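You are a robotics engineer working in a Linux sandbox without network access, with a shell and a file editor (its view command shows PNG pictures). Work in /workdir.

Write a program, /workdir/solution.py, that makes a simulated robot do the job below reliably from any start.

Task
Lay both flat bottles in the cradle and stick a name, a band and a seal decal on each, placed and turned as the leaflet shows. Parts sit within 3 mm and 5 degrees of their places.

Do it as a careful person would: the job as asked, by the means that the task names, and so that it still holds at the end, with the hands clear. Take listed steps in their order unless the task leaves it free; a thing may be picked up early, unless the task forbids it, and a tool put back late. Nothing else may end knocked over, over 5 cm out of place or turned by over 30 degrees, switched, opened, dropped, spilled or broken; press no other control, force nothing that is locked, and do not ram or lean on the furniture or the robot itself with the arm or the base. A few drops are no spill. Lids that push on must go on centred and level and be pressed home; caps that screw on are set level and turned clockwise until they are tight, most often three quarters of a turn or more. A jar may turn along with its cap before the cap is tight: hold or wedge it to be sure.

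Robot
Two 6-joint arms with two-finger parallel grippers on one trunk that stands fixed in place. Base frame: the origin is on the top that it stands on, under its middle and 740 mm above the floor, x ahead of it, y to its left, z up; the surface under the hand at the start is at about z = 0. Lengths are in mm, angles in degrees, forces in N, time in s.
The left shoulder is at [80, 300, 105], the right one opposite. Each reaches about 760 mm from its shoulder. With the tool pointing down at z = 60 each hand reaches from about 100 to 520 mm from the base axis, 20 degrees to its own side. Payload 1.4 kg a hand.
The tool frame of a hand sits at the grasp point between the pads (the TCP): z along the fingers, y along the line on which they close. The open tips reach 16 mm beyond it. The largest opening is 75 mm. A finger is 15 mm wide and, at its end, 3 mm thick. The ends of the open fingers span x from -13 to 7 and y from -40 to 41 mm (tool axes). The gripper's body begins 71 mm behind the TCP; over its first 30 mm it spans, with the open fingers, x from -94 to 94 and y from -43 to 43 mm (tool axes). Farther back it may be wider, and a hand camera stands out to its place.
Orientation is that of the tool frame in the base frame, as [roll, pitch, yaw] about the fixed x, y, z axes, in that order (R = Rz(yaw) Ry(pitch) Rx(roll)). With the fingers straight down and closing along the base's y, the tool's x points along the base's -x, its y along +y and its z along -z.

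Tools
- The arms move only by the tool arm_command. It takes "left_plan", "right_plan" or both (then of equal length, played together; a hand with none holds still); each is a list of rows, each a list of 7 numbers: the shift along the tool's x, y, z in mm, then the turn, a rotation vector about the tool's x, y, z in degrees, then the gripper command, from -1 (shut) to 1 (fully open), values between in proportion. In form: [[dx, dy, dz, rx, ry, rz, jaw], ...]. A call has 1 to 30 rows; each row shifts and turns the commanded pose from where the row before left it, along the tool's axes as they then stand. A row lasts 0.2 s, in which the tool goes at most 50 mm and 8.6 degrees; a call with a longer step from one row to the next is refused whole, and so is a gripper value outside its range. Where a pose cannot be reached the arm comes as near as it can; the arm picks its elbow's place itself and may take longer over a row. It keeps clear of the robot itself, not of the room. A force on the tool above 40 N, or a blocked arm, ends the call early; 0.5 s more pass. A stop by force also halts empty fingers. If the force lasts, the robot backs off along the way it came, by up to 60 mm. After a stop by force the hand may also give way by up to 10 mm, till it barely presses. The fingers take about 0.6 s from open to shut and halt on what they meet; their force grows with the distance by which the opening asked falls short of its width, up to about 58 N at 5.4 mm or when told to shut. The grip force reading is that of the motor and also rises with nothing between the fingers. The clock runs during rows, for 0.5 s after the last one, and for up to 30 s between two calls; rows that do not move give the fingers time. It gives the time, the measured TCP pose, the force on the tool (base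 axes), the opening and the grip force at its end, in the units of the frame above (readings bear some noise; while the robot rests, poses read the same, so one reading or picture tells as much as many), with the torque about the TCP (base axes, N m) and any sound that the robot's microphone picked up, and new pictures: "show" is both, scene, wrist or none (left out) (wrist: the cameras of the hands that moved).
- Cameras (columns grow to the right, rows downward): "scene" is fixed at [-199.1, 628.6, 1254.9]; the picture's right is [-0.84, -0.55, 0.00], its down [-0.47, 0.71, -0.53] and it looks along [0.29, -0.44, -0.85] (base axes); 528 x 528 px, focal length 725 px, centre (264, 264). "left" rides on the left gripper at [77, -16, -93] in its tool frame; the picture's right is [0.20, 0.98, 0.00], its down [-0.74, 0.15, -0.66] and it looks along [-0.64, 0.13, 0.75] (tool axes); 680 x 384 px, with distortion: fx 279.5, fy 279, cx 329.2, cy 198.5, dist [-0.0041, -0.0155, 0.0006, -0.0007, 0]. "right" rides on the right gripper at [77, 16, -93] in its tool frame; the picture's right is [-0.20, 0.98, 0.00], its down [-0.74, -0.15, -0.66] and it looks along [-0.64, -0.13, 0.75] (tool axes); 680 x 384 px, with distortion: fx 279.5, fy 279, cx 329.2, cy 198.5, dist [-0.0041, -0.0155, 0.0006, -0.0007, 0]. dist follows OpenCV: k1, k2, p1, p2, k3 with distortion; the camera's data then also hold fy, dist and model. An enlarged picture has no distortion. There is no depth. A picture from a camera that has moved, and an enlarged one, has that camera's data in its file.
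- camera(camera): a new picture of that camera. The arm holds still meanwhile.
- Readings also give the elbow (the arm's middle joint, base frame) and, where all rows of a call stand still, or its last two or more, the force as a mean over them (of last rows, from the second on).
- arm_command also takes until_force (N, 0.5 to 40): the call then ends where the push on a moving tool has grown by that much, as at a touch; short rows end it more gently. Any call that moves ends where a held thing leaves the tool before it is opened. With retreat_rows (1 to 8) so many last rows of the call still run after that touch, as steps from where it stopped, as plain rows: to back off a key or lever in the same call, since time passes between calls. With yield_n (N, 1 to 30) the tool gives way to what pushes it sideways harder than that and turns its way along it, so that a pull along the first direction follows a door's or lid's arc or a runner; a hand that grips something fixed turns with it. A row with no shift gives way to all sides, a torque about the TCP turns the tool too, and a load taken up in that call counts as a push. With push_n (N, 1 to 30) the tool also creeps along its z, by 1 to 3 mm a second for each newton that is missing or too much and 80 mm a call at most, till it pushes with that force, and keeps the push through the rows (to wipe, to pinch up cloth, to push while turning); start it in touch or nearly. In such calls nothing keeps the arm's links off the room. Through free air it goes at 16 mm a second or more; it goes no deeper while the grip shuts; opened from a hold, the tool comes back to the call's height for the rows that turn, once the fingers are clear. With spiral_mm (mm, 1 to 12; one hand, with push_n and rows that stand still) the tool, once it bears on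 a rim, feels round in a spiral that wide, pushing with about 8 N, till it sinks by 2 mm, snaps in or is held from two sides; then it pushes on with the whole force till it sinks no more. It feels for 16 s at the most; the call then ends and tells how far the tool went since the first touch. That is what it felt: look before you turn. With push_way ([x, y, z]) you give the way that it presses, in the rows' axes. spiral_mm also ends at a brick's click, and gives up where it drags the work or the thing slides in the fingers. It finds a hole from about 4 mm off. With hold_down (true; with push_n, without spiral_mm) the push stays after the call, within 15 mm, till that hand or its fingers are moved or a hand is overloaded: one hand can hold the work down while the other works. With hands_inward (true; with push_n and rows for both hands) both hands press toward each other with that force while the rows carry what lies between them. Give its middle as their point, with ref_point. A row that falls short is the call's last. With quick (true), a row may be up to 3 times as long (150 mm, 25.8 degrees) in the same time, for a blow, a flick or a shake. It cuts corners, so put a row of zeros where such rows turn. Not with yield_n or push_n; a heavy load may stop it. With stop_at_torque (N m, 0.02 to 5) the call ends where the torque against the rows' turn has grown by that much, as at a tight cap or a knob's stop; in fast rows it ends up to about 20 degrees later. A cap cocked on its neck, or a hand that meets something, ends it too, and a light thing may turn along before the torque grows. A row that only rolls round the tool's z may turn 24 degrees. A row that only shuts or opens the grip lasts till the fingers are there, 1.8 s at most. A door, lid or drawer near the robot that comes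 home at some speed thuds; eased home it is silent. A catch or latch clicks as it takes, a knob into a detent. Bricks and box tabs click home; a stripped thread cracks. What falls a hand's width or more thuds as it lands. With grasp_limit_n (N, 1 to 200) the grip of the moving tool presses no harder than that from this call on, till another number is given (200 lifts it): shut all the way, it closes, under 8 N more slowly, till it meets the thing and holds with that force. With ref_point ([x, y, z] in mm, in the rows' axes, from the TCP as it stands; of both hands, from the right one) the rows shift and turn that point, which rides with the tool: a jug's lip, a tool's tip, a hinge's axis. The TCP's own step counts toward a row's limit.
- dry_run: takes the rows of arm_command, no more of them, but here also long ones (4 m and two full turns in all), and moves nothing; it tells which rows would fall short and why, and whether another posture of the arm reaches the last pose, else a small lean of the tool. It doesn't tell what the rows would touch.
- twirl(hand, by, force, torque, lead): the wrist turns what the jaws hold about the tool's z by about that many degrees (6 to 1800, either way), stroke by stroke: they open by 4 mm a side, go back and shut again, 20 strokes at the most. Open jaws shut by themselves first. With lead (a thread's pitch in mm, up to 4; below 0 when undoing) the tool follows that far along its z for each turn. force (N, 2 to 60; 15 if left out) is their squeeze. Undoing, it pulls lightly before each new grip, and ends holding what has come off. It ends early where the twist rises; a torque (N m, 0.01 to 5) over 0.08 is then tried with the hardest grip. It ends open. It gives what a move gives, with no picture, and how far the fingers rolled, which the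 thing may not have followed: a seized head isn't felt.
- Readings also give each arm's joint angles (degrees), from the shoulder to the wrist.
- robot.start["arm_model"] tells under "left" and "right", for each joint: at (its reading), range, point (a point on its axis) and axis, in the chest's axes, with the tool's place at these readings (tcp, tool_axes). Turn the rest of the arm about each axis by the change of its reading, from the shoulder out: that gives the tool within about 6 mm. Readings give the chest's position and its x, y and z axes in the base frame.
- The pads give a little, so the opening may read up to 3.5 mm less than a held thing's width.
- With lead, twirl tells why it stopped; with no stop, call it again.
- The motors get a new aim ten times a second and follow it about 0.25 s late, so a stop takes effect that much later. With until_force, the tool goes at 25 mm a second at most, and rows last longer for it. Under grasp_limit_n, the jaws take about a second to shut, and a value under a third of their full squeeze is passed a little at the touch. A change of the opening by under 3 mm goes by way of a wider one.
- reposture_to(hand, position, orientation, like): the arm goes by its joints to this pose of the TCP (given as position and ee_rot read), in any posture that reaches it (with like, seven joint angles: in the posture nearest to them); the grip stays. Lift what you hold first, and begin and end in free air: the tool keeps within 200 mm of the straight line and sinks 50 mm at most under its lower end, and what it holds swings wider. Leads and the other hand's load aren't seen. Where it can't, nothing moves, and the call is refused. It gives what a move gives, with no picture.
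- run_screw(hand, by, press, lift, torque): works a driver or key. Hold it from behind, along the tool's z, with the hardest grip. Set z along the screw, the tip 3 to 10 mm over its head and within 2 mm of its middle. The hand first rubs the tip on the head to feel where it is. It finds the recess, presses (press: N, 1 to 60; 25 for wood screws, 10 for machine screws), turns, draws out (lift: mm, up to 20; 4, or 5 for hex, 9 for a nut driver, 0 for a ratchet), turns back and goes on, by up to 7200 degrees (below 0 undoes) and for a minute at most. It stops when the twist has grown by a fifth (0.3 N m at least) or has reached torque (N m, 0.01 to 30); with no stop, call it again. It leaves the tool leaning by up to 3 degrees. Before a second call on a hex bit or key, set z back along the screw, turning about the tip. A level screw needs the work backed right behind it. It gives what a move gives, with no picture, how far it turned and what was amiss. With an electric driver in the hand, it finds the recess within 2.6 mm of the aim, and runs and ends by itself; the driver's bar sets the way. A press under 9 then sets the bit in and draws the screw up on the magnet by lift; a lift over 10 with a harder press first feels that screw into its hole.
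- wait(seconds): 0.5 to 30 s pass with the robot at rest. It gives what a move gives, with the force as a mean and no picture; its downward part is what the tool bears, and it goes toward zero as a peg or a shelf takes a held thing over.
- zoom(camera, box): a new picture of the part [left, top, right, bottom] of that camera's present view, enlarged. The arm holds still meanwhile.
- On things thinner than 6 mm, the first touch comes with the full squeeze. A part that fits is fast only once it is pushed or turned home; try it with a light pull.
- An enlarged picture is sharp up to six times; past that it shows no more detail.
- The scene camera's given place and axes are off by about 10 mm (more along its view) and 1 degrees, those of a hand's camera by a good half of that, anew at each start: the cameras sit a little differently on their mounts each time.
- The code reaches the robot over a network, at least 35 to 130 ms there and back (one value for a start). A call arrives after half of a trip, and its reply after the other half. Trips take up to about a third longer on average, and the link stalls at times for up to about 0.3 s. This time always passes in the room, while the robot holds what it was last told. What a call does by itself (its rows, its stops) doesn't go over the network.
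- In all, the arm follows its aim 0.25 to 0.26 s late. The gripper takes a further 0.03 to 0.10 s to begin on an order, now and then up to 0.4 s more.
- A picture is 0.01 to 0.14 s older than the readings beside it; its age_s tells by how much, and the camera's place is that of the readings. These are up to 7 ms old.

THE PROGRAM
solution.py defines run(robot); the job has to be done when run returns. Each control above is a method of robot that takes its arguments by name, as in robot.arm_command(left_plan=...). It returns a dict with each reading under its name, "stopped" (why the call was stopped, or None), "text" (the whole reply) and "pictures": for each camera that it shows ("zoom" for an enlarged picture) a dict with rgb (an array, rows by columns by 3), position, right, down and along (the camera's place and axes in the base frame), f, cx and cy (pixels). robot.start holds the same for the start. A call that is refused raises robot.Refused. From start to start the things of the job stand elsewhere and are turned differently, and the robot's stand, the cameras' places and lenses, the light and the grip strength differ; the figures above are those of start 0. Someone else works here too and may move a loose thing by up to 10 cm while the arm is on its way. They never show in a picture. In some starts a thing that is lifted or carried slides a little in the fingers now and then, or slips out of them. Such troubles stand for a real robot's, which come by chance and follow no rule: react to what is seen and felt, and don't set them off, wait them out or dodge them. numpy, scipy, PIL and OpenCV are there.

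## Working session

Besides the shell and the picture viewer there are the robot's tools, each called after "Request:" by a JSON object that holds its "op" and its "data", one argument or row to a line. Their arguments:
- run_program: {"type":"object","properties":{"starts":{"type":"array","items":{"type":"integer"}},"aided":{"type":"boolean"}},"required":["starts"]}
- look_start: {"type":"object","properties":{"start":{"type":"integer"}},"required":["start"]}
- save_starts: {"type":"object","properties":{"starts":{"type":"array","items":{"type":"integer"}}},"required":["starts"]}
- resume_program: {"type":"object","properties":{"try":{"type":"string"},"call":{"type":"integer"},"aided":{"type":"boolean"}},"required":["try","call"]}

Start 0 reads:
t: 0.0
left_position: [398.9, 294.7, 116.6]
left_ee_rot: [-179.5, -0.2, -179.8]
left_ft_force: [-0.3, 0.2, 0.3]
left_moment: [0.03, 0.0, -0.03]
left_finger_gap: 75.0
left_gripper_force: 0.0
left_joint angles: [0.5, 25.1, 0.0, 75.8, 79.3, 89.5, 0.7]
left_elbow: [192.0, 298.8, 344.0]
right_position: [388.0, -220.1, 121.7]
right_ee_rot: [179.7, -1.4, -179.8]
right_ft_force: [1.0, -0.2, -0.7]
right_moment: [0.0, 0.01, -0.01]
right_finger_gap: 75.0
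right_gripper_force: 0.0
right_joint angles: [11.9, 25.7, 0.0, 74.0, 81.7, 89.4, 11.7]
right_elbow: [192.0, -272.0, 343.0]
chest position: [-0.1, -0.2, 105.0]
chest axes: [[1.0, 0.0, 0.0], [0.0, 1.0, 0.0], [0.0, 0.0, 1.0]]
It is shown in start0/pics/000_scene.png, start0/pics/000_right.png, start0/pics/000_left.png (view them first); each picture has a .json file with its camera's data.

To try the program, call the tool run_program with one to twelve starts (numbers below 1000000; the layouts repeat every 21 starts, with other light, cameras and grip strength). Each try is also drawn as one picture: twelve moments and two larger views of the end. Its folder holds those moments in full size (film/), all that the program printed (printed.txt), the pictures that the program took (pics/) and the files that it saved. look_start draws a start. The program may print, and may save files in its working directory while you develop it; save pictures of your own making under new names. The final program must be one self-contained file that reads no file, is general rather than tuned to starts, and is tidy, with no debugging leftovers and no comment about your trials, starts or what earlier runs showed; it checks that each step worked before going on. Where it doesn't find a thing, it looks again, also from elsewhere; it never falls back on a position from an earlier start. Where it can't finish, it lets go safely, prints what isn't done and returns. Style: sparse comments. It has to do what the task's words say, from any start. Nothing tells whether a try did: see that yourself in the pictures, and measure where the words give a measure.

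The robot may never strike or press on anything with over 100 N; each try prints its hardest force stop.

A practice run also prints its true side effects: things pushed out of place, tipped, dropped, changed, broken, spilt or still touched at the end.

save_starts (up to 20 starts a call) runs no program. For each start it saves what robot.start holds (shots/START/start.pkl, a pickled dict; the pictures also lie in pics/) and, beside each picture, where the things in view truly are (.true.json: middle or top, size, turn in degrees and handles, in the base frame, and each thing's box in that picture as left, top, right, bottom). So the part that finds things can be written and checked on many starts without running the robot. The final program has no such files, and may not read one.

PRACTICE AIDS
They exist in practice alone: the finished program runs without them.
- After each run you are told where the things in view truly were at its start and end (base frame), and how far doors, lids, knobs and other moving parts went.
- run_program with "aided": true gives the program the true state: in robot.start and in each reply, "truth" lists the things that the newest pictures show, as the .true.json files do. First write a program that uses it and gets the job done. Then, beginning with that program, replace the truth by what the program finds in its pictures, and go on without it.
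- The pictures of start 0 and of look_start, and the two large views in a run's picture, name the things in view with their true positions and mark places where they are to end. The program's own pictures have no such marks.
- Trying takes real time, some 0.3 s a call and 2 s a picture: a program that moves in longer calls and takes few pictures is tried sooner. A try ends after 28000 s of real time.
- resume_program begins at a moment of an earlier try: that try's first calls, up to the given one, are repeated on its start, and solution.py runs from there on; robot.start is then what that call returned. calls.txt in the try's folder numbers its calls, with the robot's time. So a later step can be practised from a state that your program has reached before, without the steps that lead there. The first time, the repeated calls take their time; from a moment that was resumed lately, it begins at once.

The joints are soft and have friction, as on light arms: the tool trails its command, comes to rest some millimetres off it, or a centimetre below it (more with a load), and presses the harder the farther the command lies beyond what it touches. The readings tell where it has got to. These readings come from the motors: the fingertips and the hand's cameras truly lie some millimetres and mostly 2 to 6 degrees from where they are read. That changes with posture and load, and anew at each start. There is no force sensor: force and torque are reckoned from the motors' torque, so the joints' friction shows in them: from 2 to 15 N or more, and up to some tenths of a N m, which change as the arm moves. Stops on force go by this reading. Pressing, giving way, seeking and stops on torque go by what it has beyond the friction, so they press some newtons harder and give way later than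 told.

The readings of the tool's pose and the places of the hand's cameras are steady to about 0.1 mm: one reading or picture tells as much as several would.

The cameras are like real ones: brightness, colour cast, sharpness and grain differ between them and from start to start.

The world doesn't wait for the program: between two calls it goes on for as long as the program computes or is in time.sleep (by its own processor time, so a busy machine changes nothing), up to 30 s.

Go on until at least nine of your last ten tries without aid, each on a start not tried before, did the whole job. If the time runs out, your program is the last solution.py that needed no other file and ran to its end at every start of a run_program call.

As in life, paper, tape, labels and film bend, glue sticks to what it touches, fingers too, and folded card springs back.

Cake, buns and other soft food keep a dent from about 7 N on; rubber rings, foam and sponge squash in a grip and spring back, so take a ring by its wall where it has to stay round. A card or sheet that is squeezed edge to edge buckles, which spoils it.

```bash
cd /workdir; ls -laR . | head -50; cat start0/pics/*.json; nproc; free -g; python3 -V
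```

```text
.:
total 16
drwxr-xr-x  4 agent agent 4096 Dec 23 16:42 .
drwxr-xr-x 22 root  root  4096 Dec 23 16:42 ..
drwxr-xr-x  2 agent agent 4096 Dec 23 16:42 pics
drwxr-xr-x  3 agent agent 4096 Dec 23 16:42 start0

./pics:
total 8
drwxr-xr-x 2 agent agent 4096 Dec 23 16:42 .
drwxr-xr-x 4 agent agent 4096 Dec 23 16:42 ..

./start0:
total 12
drwxr-xr-x 3 agent agent 4096 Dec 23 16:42 .
drwxr-xr-x 4 agent agent 4096 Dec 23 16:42 ..
drwxr-xr-x 2 agent agent 4096 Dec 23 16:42 pics

./start0/pics:
total 1140
drwxr-xr-x 2 agent agent   4096 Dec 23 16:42 .
drwxr-xr-x 3 agent agent   4096 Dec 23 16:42 ..
-rw-r--r-- 1 agent agent    275 Jan  1  1970 000_left.json
-rw-r--r-- 1 agent agent 382992 Jan  1  1970 000_left.png
-rw-r--r-- 1 agent agent    275 Jan  1  1970 000_right.json
-rw-r--r-- 1 agent agent 382915 Jan  1  1970 000_right.png
-rw-r--r-- 1 agent agent    197 Jan  1  1970 000_scene.json
-rw-r--r-- 1 agent agent 375752 Jan  1  1970 000_scene.png
{"position": [321.6, 279.4, 209.7], "right": [-0.2042, 0.9789, -0.0072], "down": [0.7403, 0.1593, 0.653], "along": [0.6404, 0.1279, -0.7572], "f": 279.5, "cx": 329.2, "cy": 198.5, "fy": 279.0, "dist": [-0.0041, -0.0155, 0.0006, -0.0007, 0], "model": "radial", "age_s": 0.118}{"position": [313.3, -204.8, 216.8], "right": [0.2024, 0.9793, -0.0], "down": [0.7542, -0.1558, 0.6378], "along": [0.6247, -0.1291, -0.7702], "f": 279.5, "cx": 329.2, "cy": 198.5, "fy": 279.0, "dist": [-0.0041, -0.0155, 0.0006, -0.0007, 0], "model": "radial", "age_s": 0.131}{"position": [-199.1, 628.6, 1254.9], "right": [-0.8361, -0.5486, 0.0], "down": [-0.4669, 0.7114, -0.5252], "along": [0.2882, -0.4391, -0.851], "f": 725.3, "cx": 264.0, "cy": 264.0, "age_s": 0.131}2
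               total        used        free      shared  buff/cache   available
Mem:               3           0           3           0           0           3
Swap:              0           0           0
Python 3.13.15
```

View /workdir/start0/pics/000_scene.png

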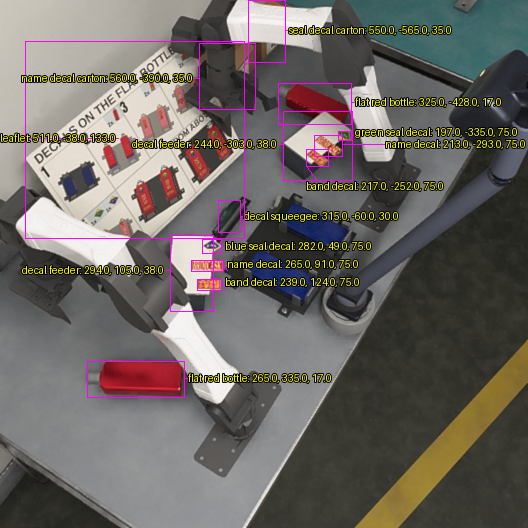

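View /workdir/start0/pics/000_right.png

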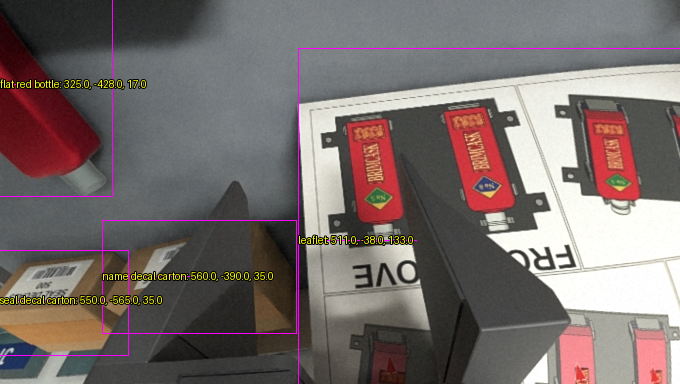

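View /workdir/start0/pics/000_left.png

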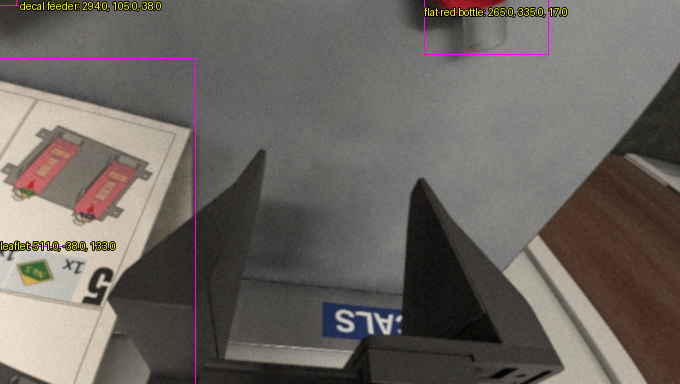

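Request:
{"op": "save_starts", "data": {
  "starts": [0,1,2,3,4,5,6,7,8,9,10,11,12,13,14,15,16,17,18,19]
}}

```text
shots/0: start.pkl, pics/000_scene.true.json, pics/000_right.true.json, pics/000_left.true.json
shots/1: start.pkl, pics/000_scene.true.json, pics/000_right.true.json, pics/000_left.true.json
shots/2: start.pkl, pics/000_scene.true.json, pics/000_right.true.json, pics/000_left.true.json
shots/3: start.pkl, pics/000_scene.true.json, pics/000_right.true.json, pics/000_left.true.json
shots/4: start.pkl, pics/000_scene.true.json, pics/000_right.true.json, pics/000_left.true.json
shots/5: start.pkl, pics/000_scene.true.json, pics/000_right.true.json, pics/000_left.true.json
shots/6: start.pkl, pics/000_scene.true.json, pics/000_right.true.json, pics/000_left.true.json
shots/7: start.pkl, pics/000_scene.true.json, pics/000_right.true.json, pics/000_left.true.json
shots/8: start.pkl, pics/000_scene.true.json, pics/000_right.true.json, pics/000_left.true.json
shots/9: start.pkl, pics/000_scene.true.json, pics/000_right.true.json, pics/000_left.true.json
shots/10: start.pkl, pics/000_scene.true.json, pics/000_right.true.json, pics/000_left.true.json
shots/11: start.pkl, pics/000_scene.true.json, pics/000_right.true.json, pics/000_left.true.json
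shots/12: start.pkl, pics/000_scene.true.json, pics/000_right.true.json, pics/000_left.true.json
shots/13: start.pkl, pics/000_scene.true.json, pics/000_right.true.json, pics/000_left.true.json
shots/14: start.pkl, pics/000_scene.true.json, pics/000_right.true.json, pics/000_left.true.json
shots/15: start.pkl, pics/000_scene.true.json, pics/000_right.true.json, pics/000_left.true.json
shots/16: start.pkl, pics/000_scene.true.json, pics/000_right.true.json, pics/000_left.true.json
shots/17: start.pkl, pics/000_scene.true.json, pics/000_right.true.json, pics/000_left.true.json
shots/18: start.pkl, pics/000_scene.true.json, pics/000_right.true.json, pics/000_left.true.json
shots/19: start.pkl, pics/000_scene.true.json, pics/000_right.true.json, pics/000_left.true.json
```

Request:
{"op": "look_start", "data": {
  "start": 1
}}

```text
t: 0.0
left_position: [399.0, 294.3, 116.4]
left_ee_rot: [-179.2, -0.1, -179.9]
left_ft_force: [0.3, 1.0, 0.5]
left_moment: [0.0, 0.02, 0.02]
left_finger_gap: 75.0
left_gripper_force: 0.1
left_joint angles: [0.5, 25.0, 0.0, 76.0, 79.2, 89.2, 0.6]
left_elbow: [191.1, 299.0, 344.0]
right_position: [398.1, -295.4, 121.9]
right_ee_rot: [179.4, -1.2, 179.9]
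right_ft_force: [-0.3, -0.8, 0.0]
right_moment: [-0.02, 0.03, 0.0]
right_finger_gap: 75.0
right_gripper_force: 0.0
right_joint angles: [0.4, 26.0, 0.0, 73.5, 81.7, 89.4, 0.5]
right_elbow: [196.0, -298.9, 342.2]
chest position: [0.1, 0.1, 105.0]
chest axes: [[1.0, 0.0, 0.0], [0.0, 1.0, 0.0], [0.0, 0.0, 1.0]]
pictures: runs/002_start1/pics/000_scene.png, runs/002_start1/pics/000_right.png, runs/002_start1/pics/000_left.png
```

```bash
cd /workdir; ls -R shots/0 runs; cat shots/0/pics/000_scene.true.json; python3 -c "
import pickle
d=pickle.load(open('shots/0/start.pkl','rb'))
for k,v in d.items():
    if k=='pictures':
        for c,p in v.items(): print(c,{a:(b if a!='rgb' else b.shape) for a,b in p.items()})
    else: print(k,repr(v))
"
```

```text
runs:
002_start1

runs/002_start1:
pics

runs/002_start1/pics:
000_left.json
000_left.png
000_right.json
000_right.png
000_scene.json
000_scene.png

shots/0:
pics
start.pkl

shots/0/pics:
000_left.json
000_left.png
000_left.true.json
000_right.json
000_right.png
000_right.true.json
000_scene.json
000_scene.png
000_scene.true.json
{"time_s": 0.0, "things": [{"name": "flat red bottle", "centre": [265.0, 335.0, 17.0], "size": [58.0, 34.0, 174.0], "yaw": -60.0, "tilt": 90, "foot_top_z": [0.0, 34.0], "box": [87, 361, 184, 397]}, {"name": "band decal", "centre": [239.0, 124.0, 75.0], "size": [44.0, 22.0, 0.0], "yaw": 30.0, "tilt": 0, "foot_top_z": [75.0, 76.0], "box": [197, 279, 221, 290]}, {"name": "name decal", "centre": [265.0, 91.0, 75.0], "size": [22.0, 60.0, 0.0], "yaw": -60.0, "tilt": 0, "foot_top_z": [75.0, 76.0], "box": [191, 260, 223, 271]}, {"name": "blue seal decal", "centre": [282.0, 49.0, 75.0], "size": [38.0, 32.0, 0.0], "yaw": 30.0, "tilt": 0, "foot_top_z": [75.0, 76.0], "box": [202, 239, 221, 253]}, {"name": "flat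 red bottle", "centre": [325.0, -428.0, 17.0], "size": [58.0, 34.0, 174.0], "yaw": -90.0, "tilt": 90, "foot_top_z": [0.0, 34.0], "box": [278, 83, 351, 124]}, {"name": "band decal", "centre": [217.0, -252.0, 75.0], "size": [44.0, 22.0, 0.0], "yaw": -13.0, "tilt": 0, "foot_top_z": [75.0, 76.0], "box": [306, 149, 328, 166]}, {"name": "name decal", "centre": [213.0, -293.0, 75.0], "size": [22.0, 60.0, 0.0], "yaw": -103.0, "tilt": 0, "foot_top_z": [75.0, 76.0], "box": [314, 135, 342, 156]}, {"name": "green seal decal", "centre": [197.0, -335.0, 75.0], "size": [38.0, 32.0, 0.0], "yaw": -13.0, "tilt": 0, "foot_top_z": [75.0, 76.0], "box": [338, 131, 351, 140]}, {"name": "decal feeder", "centre": [244.0, -303.0, 38.0], "size": [132.0, 81.0, 75.0], "yaw": -103.0, "tilt": 0, "foot_top_z": [0.0, 75.0], "box": [283, 111, 352, 180]}, {"name": "decal squeegee", "centre": [315.0, -60.0, 30.0], "size": [80.0, 5.0, 50.0], "yaw": -90.0, "tilt": 0, "foot_top_z": [5.0, 55.0], "box": [218, 200, 240, 232]}, {"name": "leaflet", "centre": [511.0, -38.0, 133.0], "size": [420.0, 193.0, 265.0], "yaw": -97.0, "tilt": 0, "foot_top_z": [0.0, 265.0], "box": [25, 41, 244, 238]}, {"name": "decal feeder", "centre": [294.0, 105.0, 38.0], "size": [132.0, 81.0, 75.0], "yaw": -60.0, "tilt": 0, "foot_top_z": [0.0, 75.0], "box": [170, 235, 213, 311]}, {"name": "name decal carton", "centre": [560.0, -390.0, 35.0], "size": [160.0, 110.0, 70.0], "yaw": -87.0, "tilt": 0, "foot_top_z": [0.0, 70.0], "box": [199, 43, 255, 109]}, {"name": "seal decal carton", "centre": [550.0, -565.0, 35.0], "size": [130.0, 100.0, 70.0], "yaw": -95.0, "tilt": 0, "foot_top_z": [0.0, 70.0], "box": [248, 0, 285, 62]}]}stopped None
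text 't: 0.0\nleft_position: [398.9, 294.7, 116.6]\nleft_ee_rot: [-179.5, -0.2, -179.8]\nleft_ft_force: [-0.3, 0.2, 0.3]\nleft_moment: [0.03, 0.0, -0.03]\nleft_finger_gap: 75.0\nleft_gripper_force: 0.0\nleft_joint angles: [0.5, 25.1, 0.0, 75.8, 79.3, 89.5, 0.7]\nleft_elbow: [192.0, 298.8, 344.0]\nright_position: [388.0, -220.1, 121.7]\nright_ee_rot: [179.7, -1.4, -179.8]\nright_ft_force: [1.0, -0.2, -0.7]\nright_moment: [0.0, 0.01, -0.01]\nright_finger_gap: 75.0\nright_gripper_force: 0.0\nright_joint angles: [11.9, 25.7, 0.0, 74.0, 81.7, 89.4, 11.7]\nright_elbow: [192.0, -272.0, 343.0]\nchest position: [-0.1, -0.2, 105.0]\nchest axes: [[1.0, 0.0, 0.0], [0.0, 1.0, 0.0], [0.0, 0.0, 1.0]]'
t 0.0
left_position [398.9, 294.7, 116.6]
left_ee_rot [-179.5, -0.2, -179.8]
left_ft_force [-0.3, 0.2, 0.3]
left_moment [0.03, 0.0, -0.03]
left_finger_gap 75.0
left_gripper_force 0.0
left_joint angles [0.5, 25.1, 0.0, 75.8, 79.3, 89.5, 0.7]
left_elbow [192.0, 298.8, 344.0]
right_position [388.0, -220.1, 121.7]
right_ee_rot [179.7, -1.4, -179.8]
right_ft_force [1.0, -0.2, -0.7]
right_moment [0.0, 0.01, -0.01]
right_finger_gap 75.0
right_gripper_force 0.0
right_joint angles [11.9, 25.7, 0.0, 74.0, 81.7, 89.4, 11.7]
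right_elbow [192.0, -272.0, 343.0]
chest position [-0.1, -0.2, 105.0]
chest axes [[1.0, 0.0, 0.0], [0.0, 1.0, 0.0], [0.0, 0.0, 1.0]]
scene {'position': array([-199.1,  628.6, 1254.9]), 'right': array([-0.8361, -0.5486,  0.    ]), 'down': array([-0.4669,  0.7114, -0.5252]), 'along': array([ 0.2882, -0.4391, -0.851 ]), 'f': 725.3, 'cx': 264.0, 'cy': 264.0, 'age_s': 0.131, 'rgb': (528, 528, 3)}
right {'position': array([ 313.3, -204.8,  216.8]), 'right': array([ 0.2024,  0.9793, -0.    ]), 'down': array([ 0.7542, -0.1558,  0.6378]), 'along': array([ 0.6247, -0.1291, -0.7702]), 'f': 279.5, 'cx': 329.2, 'cy': 198.5, 'fy': 279.0, 'dist': array([-0.0041, -0.0155,  0.0006, -0.0007,  0.    ]), 'model': 'radial', 'age_s': 0.131, 'rgb': (384, 680, 3)}
left {'position': array([321.6, 279.4, 209.7]), 'right': array([-0.2042,  0.9789, -0.0072]), 'down': array([0.7403, 0.1593, 0.653 ]), 'along': array([ 0.6404,  0.1279, -0.7572]), 'f': 279.5, 'cx': 329.2, 'cy': 198.5, 'fy': 279.0, 'dist': array([-0.0041, -0.0155,  0.0006, -0.0007,  0.    ]), 'model': 'radial', 'age_s': 0.118, 'rgb': (384, 680, 3)}
arm_model {'left': {'at': [0.53, 25.11, 0.0, 75.76, 79.33, 89.51, 0.74], 'range': [[-148.0, 173.0], [-88.0, 118.0], [0.0, 0.0], [2.0, 175.0], [-88.0, 88.0], [2.0, 178.0], [-118.0, 118.0]], 'point': [[60.0, 300.0, -40.9], [80.0, 299.8, 0.0], [80.0, 299.8, 0.0], [192.0, 298.7, 239.1], [443.9, 296.4, 251.8], [483.2, 296.1, 177.7], [443.5, 296.1, 142.5]], 'axis': [[0.0, 0.0, -1.0], [0.0093, 1.0, 0.0], [0.0, 0.0, 0.0], [0.0093, 1.0, 0.0], [0.0093, 1.0, 0.0], [1.0, -0.0093, -0.0035], [0.0036, 0.0086, 1.0]], 'slides': [False, False, False, False, False, False, False], 'tcp': [399.1, 294.8, 11.7], 'tool_axes': [[-1.0, -0.0035, 0.0036], [-0.0036, 1.0, -0.0086], [-0.0036, -0.0086, -1.0]]}, 'right': {'at':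 [11.9, 25.7, 0.0, 73.99, 81.65, 89.43, 11.74], 'range': [[-148.0, 173.0], [-88.0, 118.0], [0.0, 0.0], [2.0, 175.0], [-88.0, 88.0], [2.0, 178.0], [-118.0, 118.0]], 'point': [[60.0, -300.0, -40.9], [79.6, -295.9, 0.0], [79.6, -295.9, 0.0], [191.6, -272.3, 237.9], [437.8, -220.4, 255.9], [474.7, -212.6, 181.0], [435.2, -220.6, 146.6]], 'axis': [[0.0, 0.0, 1.0], [-0.2061, 0.9785, 0.0], [0.0, 0.0, 0.0], [-0.2061, 0.9785, 0.0], [-0.2061, 0.9785, 0.0], [-0.9783, -0.2061, 0.0233], [-0.0248, 0.0049, -0.9997]], 'slides': [False, False, False, False, False, False, False], 'tcp': [388.0, -220.1, 16.7], 'tool_axes': [[-0.9997, -0.0027, 0.0248], [-0.0026, 1.0, 0.0049], [-0.0248, 0.0049, -0.9997]]}}
```

View /workdir/runs/002_start1/pics/000_scene.png

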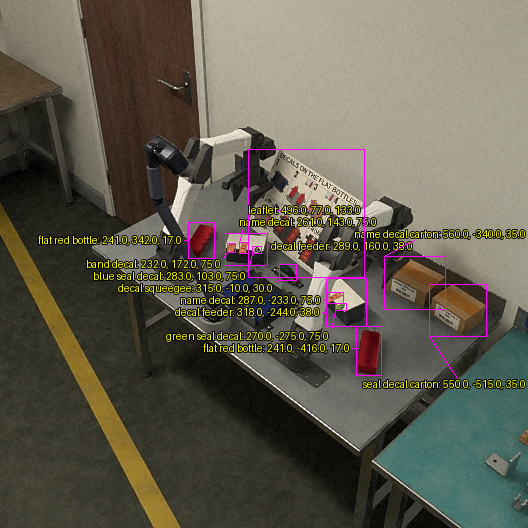

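```bash
cd /workdir; mkdir -p tmp; cat > tmp/mont.py <<'E'
import pickle, numpy as np, cv2, json
ims=[]
for s in range(20):
    d=pickle.load(open(f'shots/{s}/start.pkl','rb'))
    p=d['pictures']['scene']
    im=p['rgb'].copy()
    print(s,im.shape,p['position'],p['f'],p['along'], p.get('dist'), d['left_position'],d['right_position'], d['pictures']['left']['f'],d['pictures']['left']['rgb'].shape,d['pictures']['right']['f'])
    im=cv2.resize(im,(528,528))
    cv2.putText(im,str(s),(5,25),0,1,(255,255,0),2)
    ims.append(im)
for k in range(0,20,6):
    g=ims[k:k+6]
    while len(g)<6: g.append(np.zeros_like(ims[0]))
    cv2.imwrite(f'tmp/m{k//6}.png',np.vstack([np.hstack(g[:3]),np.hstack(g[3:])])[:,:,::-1])
for s in range(20):
    T={}
    for c in ['scene','left','right']:
        for t in json.load(open(f'shots/{s}/pics/000_{c}.true.json'))['things']:
            T[(t['name'],tuple(t['centre']))]=t
    print(s,'; '.join(f"{k[0].replace(' decal','').replace('decal ','').replace('flat red ','')} {[int(x) for x in k[1][:2]]} {int(t['yaw'])}" for k,t in sorted(T.items()) if 'carton' not in k[0]))
E
python3 tmp/mont.py
```

```text
0 (528, 528, 3) [-199.1  628.6 1254.9] 725.3 [ 0.2882 -0.4391 -0.851 ] None [398.9, 294.7, 116.6] [388.0, -220.1, 121.7] 279.5 (384, 680, 3) 279.5
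1 (528, 528, 3) [-1014.8 -1249.1  1587.6] 725.3 [ 0.5375  0.5368 -0.6504] None [399.0, 294.3, 116.4] [398.1, -295.4, 121.9] 279.5 (384, 680, 3) 279.5
2 (528, 528, 3) [ -350.5 -1192.8  1335.2] 725.3 [ 0.3037  0.6294 -0.7153] None [396.6, 294.8, 117.7] [398.2, -294.8, 122.6] 279.5 (384, 680, 3) 279.5
3 (528, 528, 3) [-214.2  500.9  826.7] 665.7 [ 0.3981 -0.5519 -0.7327] None [397.4, 294.0, 116.1] [398.4, -295.1, 121.0] 279.5 (384, 680, 3) 279.5
4 (528, 528, 3) [-100.4  494.   921.4] 559.3 [ 0.2998 -0.4945 -0.8158] None [397.4, 294.5, 119.0] [395.2, -295.6, 124.2] 279.5 (384, 680, 3) 279.5
5 (528, 528, 3) [-249.  -338.8  957. ] 549.2 [ 0.4419  0.2699 -0.8555] None [396.8, 294.4, 116.6] [397.1, -295.1, 122.0] 279.5 (384, 680, 3) 279.5
6 (528, 528, 3) [-709.4 1045.7 1322.4] 725.3 [ 0.4918 -0.5333 -0.6882] None [388.6, 219.7, 125.8] [398.6, -294.5, 125.6] 279.5 (384, 680, 3) 279.5
7 (528, 528, 3) [-471.9  817.6  919.7] 725.3 [ 0.4903 -0.6239 -0.6086] None [398.2, 294.3, 125.8] [398.0, -294.4, 125.9] 279.5 (384, 680, 3) 279.5
8 (528, 528, 3) [-102.8  -21.1 1086.1] 542.6 [ 0.21    0.0421 -0.9768] None [306.4, 295.3, 128.3] [392.6, -294.9, 129.3] 279.5 (384, 680, 3) 279.5
9 (528, 528, 3) [-483.  628. 1065.] 725.3 [ 0.529  -0.4593 -0.7136] None [399.2, 294.9, 109.8] [396.1, -294.5, 123.4] 279.5 (384, 680, 3) 279.5
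10 (528, 528, 3) [-439.1  472.   657.7] 517.6 [ 0.6528 -0.5266 -0.5445] None [399.0, 294.2, 114.9] [394.9, -295.8, 128.1] 279.5 (384, 680, 3) 279.5
11 (528, 528, 3) [-495.1  852.7 1040.1] 725.3 [ 0.4417 -0.5669 -0.6953] None [306.0, 295.1, 127.0] [398.9, -294.7, 120.8] 279.5 (384, 680, 3) 279.5
12 (528, 528, 3) [-388.6  443.3  800.1] 463.0 [ 0.4979 -0.532  -0.6849] None [398.0, 294.7, 116.0] [399.4, -294.9, 121.2] 279.5 (384, 680, 3) 279.5
13 (528, 528, 3) [-555.  -740.   859.7] 600.3 [ 0.5541  0.6408 -0.5314] None [399.6, 295.0, 117.7] [398.2, -294.9, 121.2] 279.5 (384, 680, 3) 279.5
14 (528, 528, 3) [-238.4 -499.3  913.7] 453.6 [ 0.3931  0.5296 -0.7516] None [396.3, 294.2, 115.4] [398.4, -295.2, 120.7] 279.5 (384, 680, 3) 279.5
15 (528, 528, 3) [-215.9  773.4 1161.1] 725.3 [ 0.3023 -0.5443 -0.7825] None [395.8, 294.7, 129.9] [398.2, -295.7, 127.2] 279.5 (384, 680, 3) 279.5
16 (528, 528, 3) [-406.6 -489.3  763.7] 465.6 [ 0.5926  0.4942 -0.6361] None [394.7, 295.3, 139.2] [398.3, -294.9, 120.6] 279.5 (384, 680, 3) 279.5
17 (528, 528, 3) [ -93.3 -178.3 1078.5] 460.9 [ 0.2403  0.142  -0.9603] None [397.6, 295.0, 126.5] [396.3, -295.1, 126.4] 279.5 (384, 680, 3) 279.5
18 (528, 528, 3) [-129.2 1097.1  843.2] 725.3 [ 0.255  -0.7845 -0.5652] None [397.2, 295.1, 122.3] [397.9, -294.6, 120.4] 279.5 (384, 680, 3) 279.5
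19 (528, 528, 3) [ -76.3 -482.5  891.7] 563.5 [ 0.2869  0.5229 -0.8026] None [398.4, 295.0, 116.6] [396.9, -295.2, 122.2] 279.5 (384, 680, 3) 279.5
0 band [217, -252] -13; band [239, 124] 30; blue seal [282, 49] 30; feeder [244, -303] -103; feeder [294, 105] -60; squeegee [315, -60] -90; bottle [265, 335] -60; bottle [325, -428] -90; green seal [197, -335] -13; leaflet [511, -38] -97; name [213, -293] -103; name [265, 91] -60
1 band [232, 172] 37; blue seal [283, 103] 37; feeder [289, 160] -53; feeder [318, -244] -104; squeegee [315, -10] -90; bottle [241, -416] -57; bottle [241, 342] -62; green seal [270, -275] -14; leaflet [496, 77] -97; name [261, 143] -53; name [287, -233] -104
2 band [187, 242] -37; band [208, -270] 14; blue seal [135, 173] -37; feeder [191, 183] -127; feeder [256, -303] -76; bottle [167, -470] -74; bottle [293, 352] -77; green seal [229, -353] 14; leaflet [488, -57] -86; name [167, 205] -127; name [224, -308] -76
3 band [129, 201] 9; band [274, -153] -24; blue seal [143, 116] 9; feeder [174, 163] -81; feeder [291, -209] -114; squeegee [315, -60] -90; bottle [280, 294] -98; bottle [299, -386] -103; green seal [239, -231] -24; leaflet [502, -46] -86; name [142, 161] -81; name [263, -193] -114
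4 band [194, 223] -4; band [266, -183] -7; blue seal [187, 138] -4; feeder [229, 176] -94; feeder [299, -232] -97; squeegee [315, -60] -90; bottle [270, -455] -71; bottle [314, 345] -78; green seal [255, -269] -7; leaflet [512, -58] -87; name [197, 182] -94; name [267, -225] -97
5 band [170, -208] 3; band [253, 213] 6; blue seal [262, 128] 6; feeder [211, -250] -87; feeder [296, 174] -84; squeegee [315, -10] -90; bottle [214, -400] -76; bottle [250, 411] -102; leaflet [508, 80] -96; name [178, -248] -87; name [263, 173] -84
6 band [211, -155] 5; band [273, 319] -16; blue seal [249, 236] -16; feeder [253, -196] -85; feeder [297, 266] -106; squeegee [315, 40] -90; bottle [137, 461] -76; bottle [302, -356] -75; green seal [219, -241] 5; leaflet [504, 72] -85; name [221, -196] -85; name [267, 278] -106
7 band [83, 162] 35; band [207, -276] 37; blue seal [133, 92] 35; feeder [140, 148] -55; feeder [264, -287] -53; squeegee [315, -60] -90; bottle [247, -464] -61; bottle [345, 309] -59; green seal [259, -344] 37; leaflet [485, -1] -97; name [112, 132] -55; name [237, -305] -53
8 band [117, -165] 1; band [231, 229] 11; blue seal [246, 145] 11; feeder [156, -208] -89; feeder [277, 193] -79; squeegee [315, 40] -90; bottle [241, 347] -65; bottle [356, -270] -64; green seal [118, -251] 1; leaflet [448, 37] -89; name [123, -206] -89; name [244, 190] -79
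9 band [121, 226] -2; band [278, -254] -17; blue seal [118, 140] -2; feeder [158, 181] -92; feeder [302, -307] -107; squeegee [315, -60] -90; bottle [248, 301] -88; bottle [318, -441] -92; green seal [253, -336] -17; leaflet [530, -30] -88; name [125, 185] -92; name [272, -295] -107
10 band [210, 227] -18; band [260, -179] -7; blue seal [183, 145] -18; feeder [233, 173] -108; feeder [293, -227] -97; squeegee [315, -60] -90; bottle [255, 325] -91; bottle [272, -406] -106; green seal [250, -264] -7; leaflet [492, -56] -87; name [203, 186] -108; name [261, -220] -97
11 band [163, -134] -9; band [240, 317] 17; blue seal [265, 235] 17; feeder [194, -183] -99; feeder [289, 286] -73; squeegee [315, 40] -90; bottle [135, 467] -93; bottle [297, -353] -57; green seal [149, -219] -9; leaflet [488, 77] -86; name [163, -175] -99; name [257, 280] -73
12 band [255, 206] 18; band [268, -185] 9; blue seal [282, 124] 18; feeder [305, 176] -72; feeder [313, -222] -81; squeegee [315, -60] -90; bottle [115, -485] -79; bottle [271, 341] -68; green seal [282, -270] 9; leaflet [530, -24] -89; name [273, 169] -72; name [281, -224] -81
13 band [215, 257] 32; band [294, -77] -12; blue seal [261, 185] 32; feeder [271, 241] -58; feeder [323, -128] -102; squeegee [315, 40] -90; bottle [129, 470] -106; bottle [279, -267] -83; green seal [276, -161] -12; leaflet [513, 109] -91; name [242, 226] -58; name [291, -118] -102
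14 band [209, -145] -13; band [297, 292] -1; blue seal [295, 206] -1; feeder [237, -196] -103; feeder [334, 247] -91; squeegee [315, 40] -90; bottle [120, 464] -109; bottle [324, -354] -92; green seal [190, -229] -13; leaflet [507, 36] -89; name [206, -186] -103; name [302, 251] -91
15 band [122, 204] 30; band [292, -177] -5; blue seal [164, 129] 30; feeder [177, 184] -60; feeder [326, -224] -95; squeegee [315, -60] -90; bottle [211, 353] -115; bottle [288, -381] -120; green seal [284, -262] -5; leaflet [496, -4] -91; name [147, 171] -60; name [294, -218] -95
16 band [223, -137] -36; band [232, 341] -17; blue seal [207, 259] -17; feeder [228, -195] -126; feeder [256, 288] -107; squeegee [315, 40] -90; bottle [250, 444] -100; bottle [329, -350] -102; green seal [172, -206] -36; leaflet [481, 42] -93; name [203, -173] -126; name [226, 301] -107
17 band [258, -171] -16; band [265, 222] 4; blue seal [271, 136] 4; feeder [283, -224] -106; feeder [307, 181] -86; squeegee [315, -60] -90; bottle [232, -425] -119; bottle [248, 346] -73; green seal [234, -254] -16; leaflet [525, 30] -92; name [252, -213] -106; name [274, 182] -86
18 band [208, -181] 22; band [234, 226] 11; blue seal [251, 141] 11; feeder [260, -208] -68; feeder [281, 190] -79; squeegee [315, 40] -90; bottle [243, -385] -72; bottle [279, 387] -47; green seal [240, -261] 22; leaflet [496, 167] -95; name [229, -217] -68; name [248, 187] -79
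19 band [133, -131] 28; band [244, 223] 30; blue seal [288, 149] 30; feeder [188, -151] -62; feeder [300, 204] -60; squeegee [315, 40] -90; bottle [229, 364] -82; bottle [302, -304] -94; green seal [174, -206] 28; leaflet [516, 125] -91; name [158, -164] -62; name [270, 191] -60
```

View /workdir/tmp/m0.png

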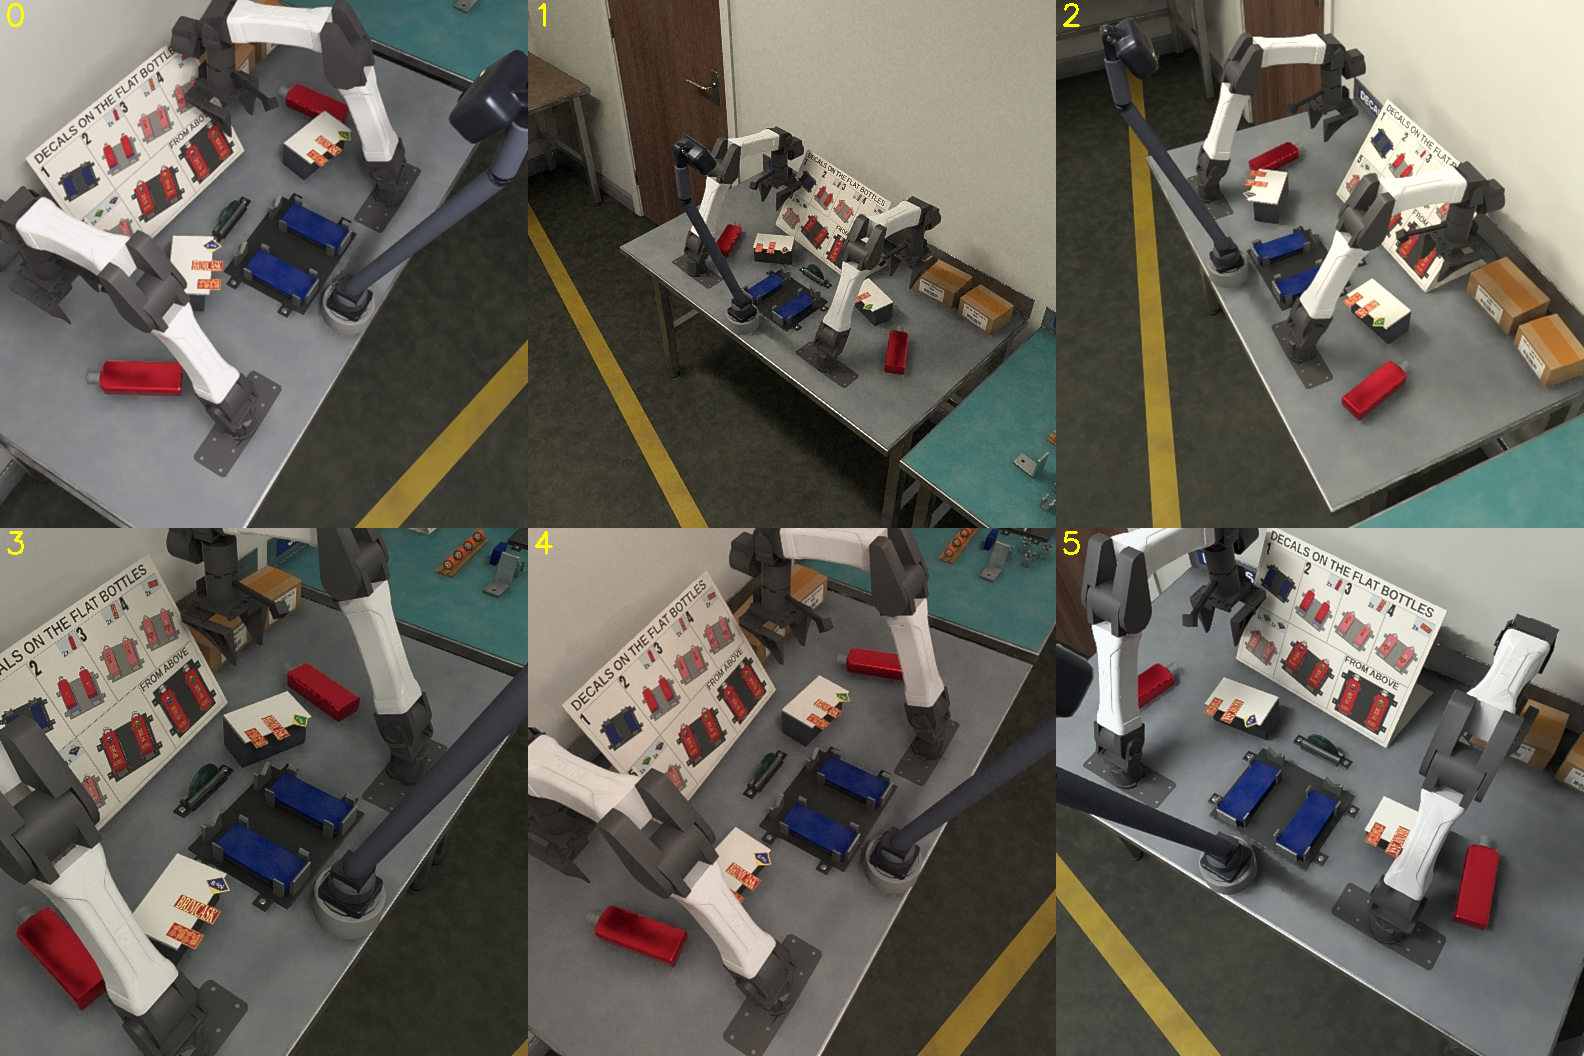

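View /workdir/tmp/m1.png

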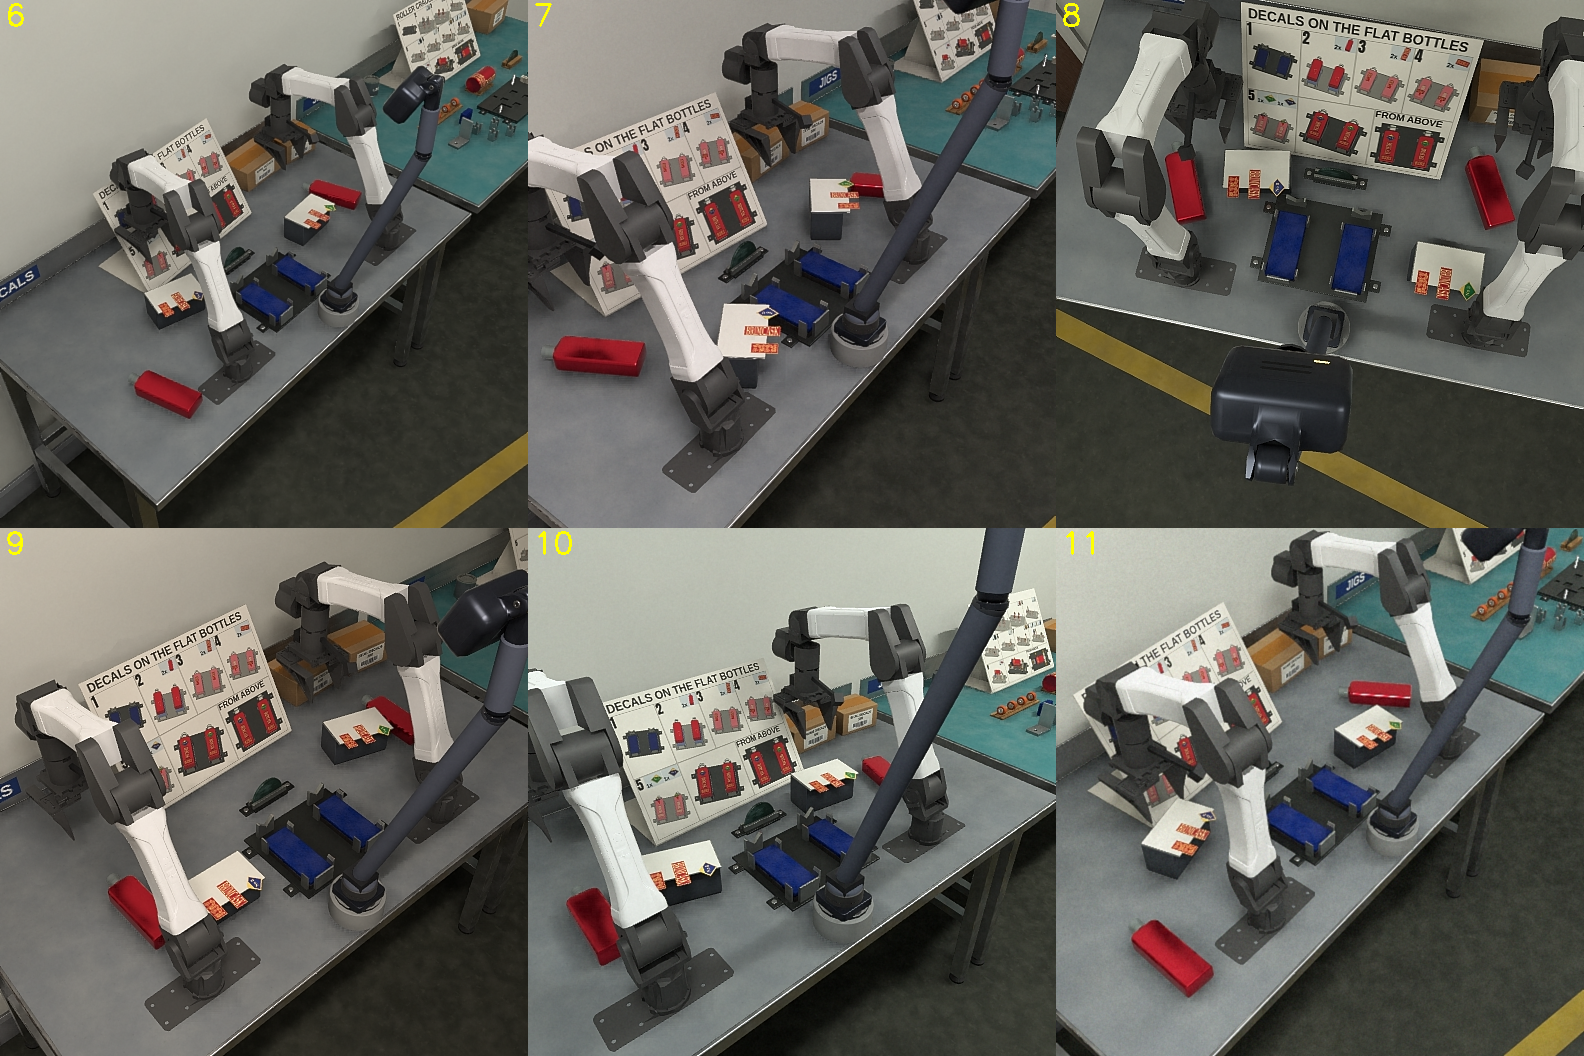

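```bash
cd /workdir; cat > solution.py <<'E'
import numpy as np, cv2
def run(robot):
    def z(box,n):
        r=robot.zoom(camera='scene',box=box)
        p=r['pictures']['zoom']
        print(n,{a:(b if a!='rgb' else b.shape) for a,b in p.items()}, r['t'] if 't' in r else None)
    z([180,0,430,190],'leaf')
    z([310,100,400,185],'above')
    z([230,95,320,180],'done')
    z([180,85,260,165],'5')
    z([180,20,310,110],'12')
    z([295,25,425,115],'34')
    z([160,140,250,220],'feederL')
    z([345,230,435,310],'feederR')
    z([190,180,340,310],'cradle')
    z([240,150,320,210],'sq')
    print(robot.start.get('truth'))
    print([m for m in dir(robot) if not m.startswith('_')])
E
```

```text
(no output)
```

Request:
{"op": "run_program", "data": {
  "starts": [8],
  "aided": true
}}

```text
start 8: the program ran to its end; ended at 2 s after 10 calls; force stops 0; side effects: none; picture: runs/003_start8/film.png
truly, at the start (base frame, mm): flat red bottle middle [241.0, 347.0, 17.0], turned -65.0 degrees; band decal middle [231.0, 229.0, 75.0], turned 11.0 degrees; name decal middle [244.0, 190.0, 75.0], turned -79.0 degrees; blue seal decal middle [246.0, 145.0, 75.0], turned 11.0 degrees; flat red bottle middle [356.0, -270.0, 17.0], turned -64.0 degrees; band decal middle [117.0, -165.0, 75.0], turned 1.0 degrees; name decal middle [123.0, -206.0, 75.0], turned -89.0 degrees; green seal decal middle [118.0, -251.0, 75.0], turned 1.0 degrees; decal feeder middle [277.0, 193.0, 38.0], turned -79.0 degrees; name decal carton middle [560.0, -290.0, 35.0], turned -87.0 degrees; seal decal carton middle [550.0, -465.0, 35.0], turned -95.0 degrees; decal feeder middle [156.0, -208.0, 38.0], turned -89.0 degrees; decal squeegee middle [315.0, 40.0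, 30.0], turned -90.0 degrees; leaflet middle [448.0, 37.0, 133.0], turned -89.0 degrees
truly, at the end (base frame, mm): flat red bottle middle [241.0, 347.0, 17.0], turned -65.0 degrees; band decal middle [231.0, 229.0, 75.0], turned 11.0 degrees; name decal middle [244.0, 190.0, 75.0], turned -79.0 degrees; blue seal decal middle [246.0, 145.0, 75.0], turned 11.0 degrees; flat red bottle middle [356.0, -270.0, 17.0], turned -64.0 degrees; band decal middle [117.0, -165.0, 75.0], turned 1.0 degrees; name decal middle [123.0, -206.0, 75.0], turned -89.0 degrees; green seal decal middle [118.0, -251.0, 75.0], turned 1.0 degrees; decal feeder middle [277.0, 193.0, 38.0], turned -79.0 degrees; name decal carton middle [560.0, -290.0, 35.0], turned -87.0 degrees; seal decal carton middle [550.0, -465.0, 35.0], turned -95.0 degrees; decal feeder middle [156.0, -208.0, 38.0], turned -89.0 degrees; decal squeegee middle [315.0, 40.0, 30.0], turned -90.0 degrees; leaflet middle [448.0, 37.0, 133.0], turned -89.0 degrees
ition': array([-102.8,  -21.1, 1086.1]), 'right': array([ 0.1967, -0.9805,  0.    ]), 'down': array([-0.9577, -0.1921, -0.2142]), 'along': array([ 0.21  ,  0.0421, -0.9768]), 'f': 1910.1, 'cx': 260.5, 'cy': 330.9, 'age_s': 0.08, 'rgb': (528, 528, 3)} None
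sq {'position': array([-102.8,  -21.1, 1086.1]), 'right': array([ 0.1967, -0.9805,  0.    ]), 'down': array([-0.9577, -0.1921, -0.2142]), 'along': array([ 0.21  ,  0.0421, -0.9768]), 'f': 3581.5, 'cx': 158.4, 'cy': 818.4, 'age_s': 0.086, 'rgb': (528, 528, 3)} None
[{'name': 'flat red bottle', 'centre': [241.0, 347.0, 17.0], 'size': [58.0, 34.0, 174.0], 'yaw': -65.0, 'tilt': 90, 'foot_top_z': [0.0, 34.0]}, {'name': 'band decal', 'centre': [231.0, 229.0, 75.0], 'size': [44.0, 22.0, 0.0], 'yaw': 11.0, 'tilt': 0, 'foot_top_z': [75.0, 76.0]}, {'name': 'name decal', 'centre': [244.0, 190.0, 75.0], 'size': [22.0, 60.0, 0.0], 'yaw': -79.0, 'tilt': 0, 'foot_top_z': [75.0, 76.0]}, {'name': 'blue seal decal', 'centre': [246.0, 145.0, 75.0], 'size': [38.0, 32.0, 0.0], 'yaw': 11.0, 'tilt': 0, 'foot_top_z': [75.0, 76.0]}, {'name': 'flat red bottle', 'centre': [356.0, -270.0, 17.0], 'size': [58.0, 34.0, 174.0], 'yaw': -64.0, 'tilt': 90, 'foot_top_z': [0.0, 34.0]}, {'name': 'band decal', 'centre': [117.0, -165.0, 75.0], 'size': [44.0, 22.0, 0.0], 'yaw': 1.0, 'tilt': 0, 'foot_top_z': [75.0, 76.0]}, {'name': 'name decal', 'centre': [123.0, -206.0, 75.0], 'size': [22.0, 60.0, 0.0], 'yaw': -89.0, 'tilt': 0, 'foot_top_z': [75.0, 76.0]}, {'name': 'green seal decal', 'centre': [118.0, -251.0, 75.0], 'size': [38.0, 32.0, 0.0], 'yaw': 1.0, 'tilt': 0, 'foot_top_z': [75.0, 76.0]}, {'name': 'decal feeder', 'centre': [277.0, 193.0, 38.0], 'size': [132.0, 81.0, 75.0], 'yaw': -79.0, 'tilt': 0, 'foot_top_z': [0.0, 75.0]}, {'name': 'name decal carton', 'centre': [560.0, -290.0, 35.0], 'size': [160.0, 110.0, 70.0], 'yaw': -87.0, 'tilt': 0, 'foot_top_z': [0.0, 70.0]}, {'name': 'seal decal carton', 'centre': [550.0, -465.0, 35.0], 'size': [130.0, 100.0, 70.0], 'yaw': -95.0, 'tilt': 0, 'foot_top_z': [0.0, 70.0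]}, {'name': 'decal feeder', 'centre': [156.0, -208.0, 38.0], 'size': [132.0, 81.0, 75.0], 'yaw': -89.0, 'tilt': 0, 'foot_top_z': [0.0, 75.0]}, {'name': 'decal squeegee', 'centre': [315.0, 40.0, 30.0], 'size': [80.0, 5.0, 50.0], 'yaw': -90.0, 'tilt': 0, 'foot_top_z': [5.0, 55.0]}, {'name': 'leaflet', 'centre': [448.0, 37.0, 133.0], 'size': [420.0, 193.0, 265.0], 'yaw': -89.0, 'tilt': 0, 'foot_top_z': [0.0, 265.0]}]
['Refused', 'start']
```

```bash
cd /workdir; ls -R runs/003_start8; cat runs/003_start8/calls.txt; cat > tmp/grid.py <<'E'
import sys,cv2,numpy as np
out=sys.argv[1]; n=int(sys.argv[2]); fs=sys.argv[3:]
ims=[cv2.imread(f) for f in fs]
h=max(i.shape[0] for i in ims); w=max(i.shape[1] for i in ims)
P=[]
for f,i in zip(fs,ims):
    c=np.zeros((h,w,3),np.uint8); c[:i.shape[0],:i.shape[1]]=i
    cv2.putText(c,f.split('/')[-1][:-4],(3,14),0,0.5,(0,255,255),1)
    P.append(c)
while len(P)%n: P.append(np.zeros((h,w,3),np.uint8))
cv2.imwrite(out,np.vstack([np.hstack(P[k:k+n]) for k in range(0,len(P),n)]))
E
python3 tmp/grid.py tmp/a.png 3 runs/003_start8/pics/00[1-6]*.png;  python3 tmp/grid.py tmp/b.png 2 runs/003_start8/pics/00[7-9]*.png runs/003_start8/pics/010*.png
```

```text
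runs/003_start8:
calls.txt
film
film.png
pics
printed.txt
solution.py

runs/003_start8/film:
00_0s.png
01_0s.png
02_0s.png
03_0s.png
04_0s.png
05_0s.png
06_2s.png
07_2s.png
08_2s.png
09_2s.png
10_2s.png
11_2s.png

runs/003_start8/pics:
000_left.json
000_left.png
000_right.json
000_right.png
000_scene.json
000_scene.png
001_zoom.json
001_zoom.png
002_zoom.json
002_zoom.png
003_zoom.json
003_zoom.png
004_zoom.json
004_zoom.png
005_zoom.json
005_zoom.png
006_zoom.json
006_zoom.png
007_zoom.json
007_zoom.png
008_zoom.json
008_zoom.png
009_zoom.json
009_zoom.png
010_zoom.json
010_zoom.png
1 0.1 s zoom
2 0.3 s zoom
3 0.4 s zoom
4 0.6 s zoom
5 0.7 s zoom
6 1.0 s zoom
7 1.1 s zoom
8 1.2 s zoom
9 1.4 s zoom
10 1.5 s zoom
```

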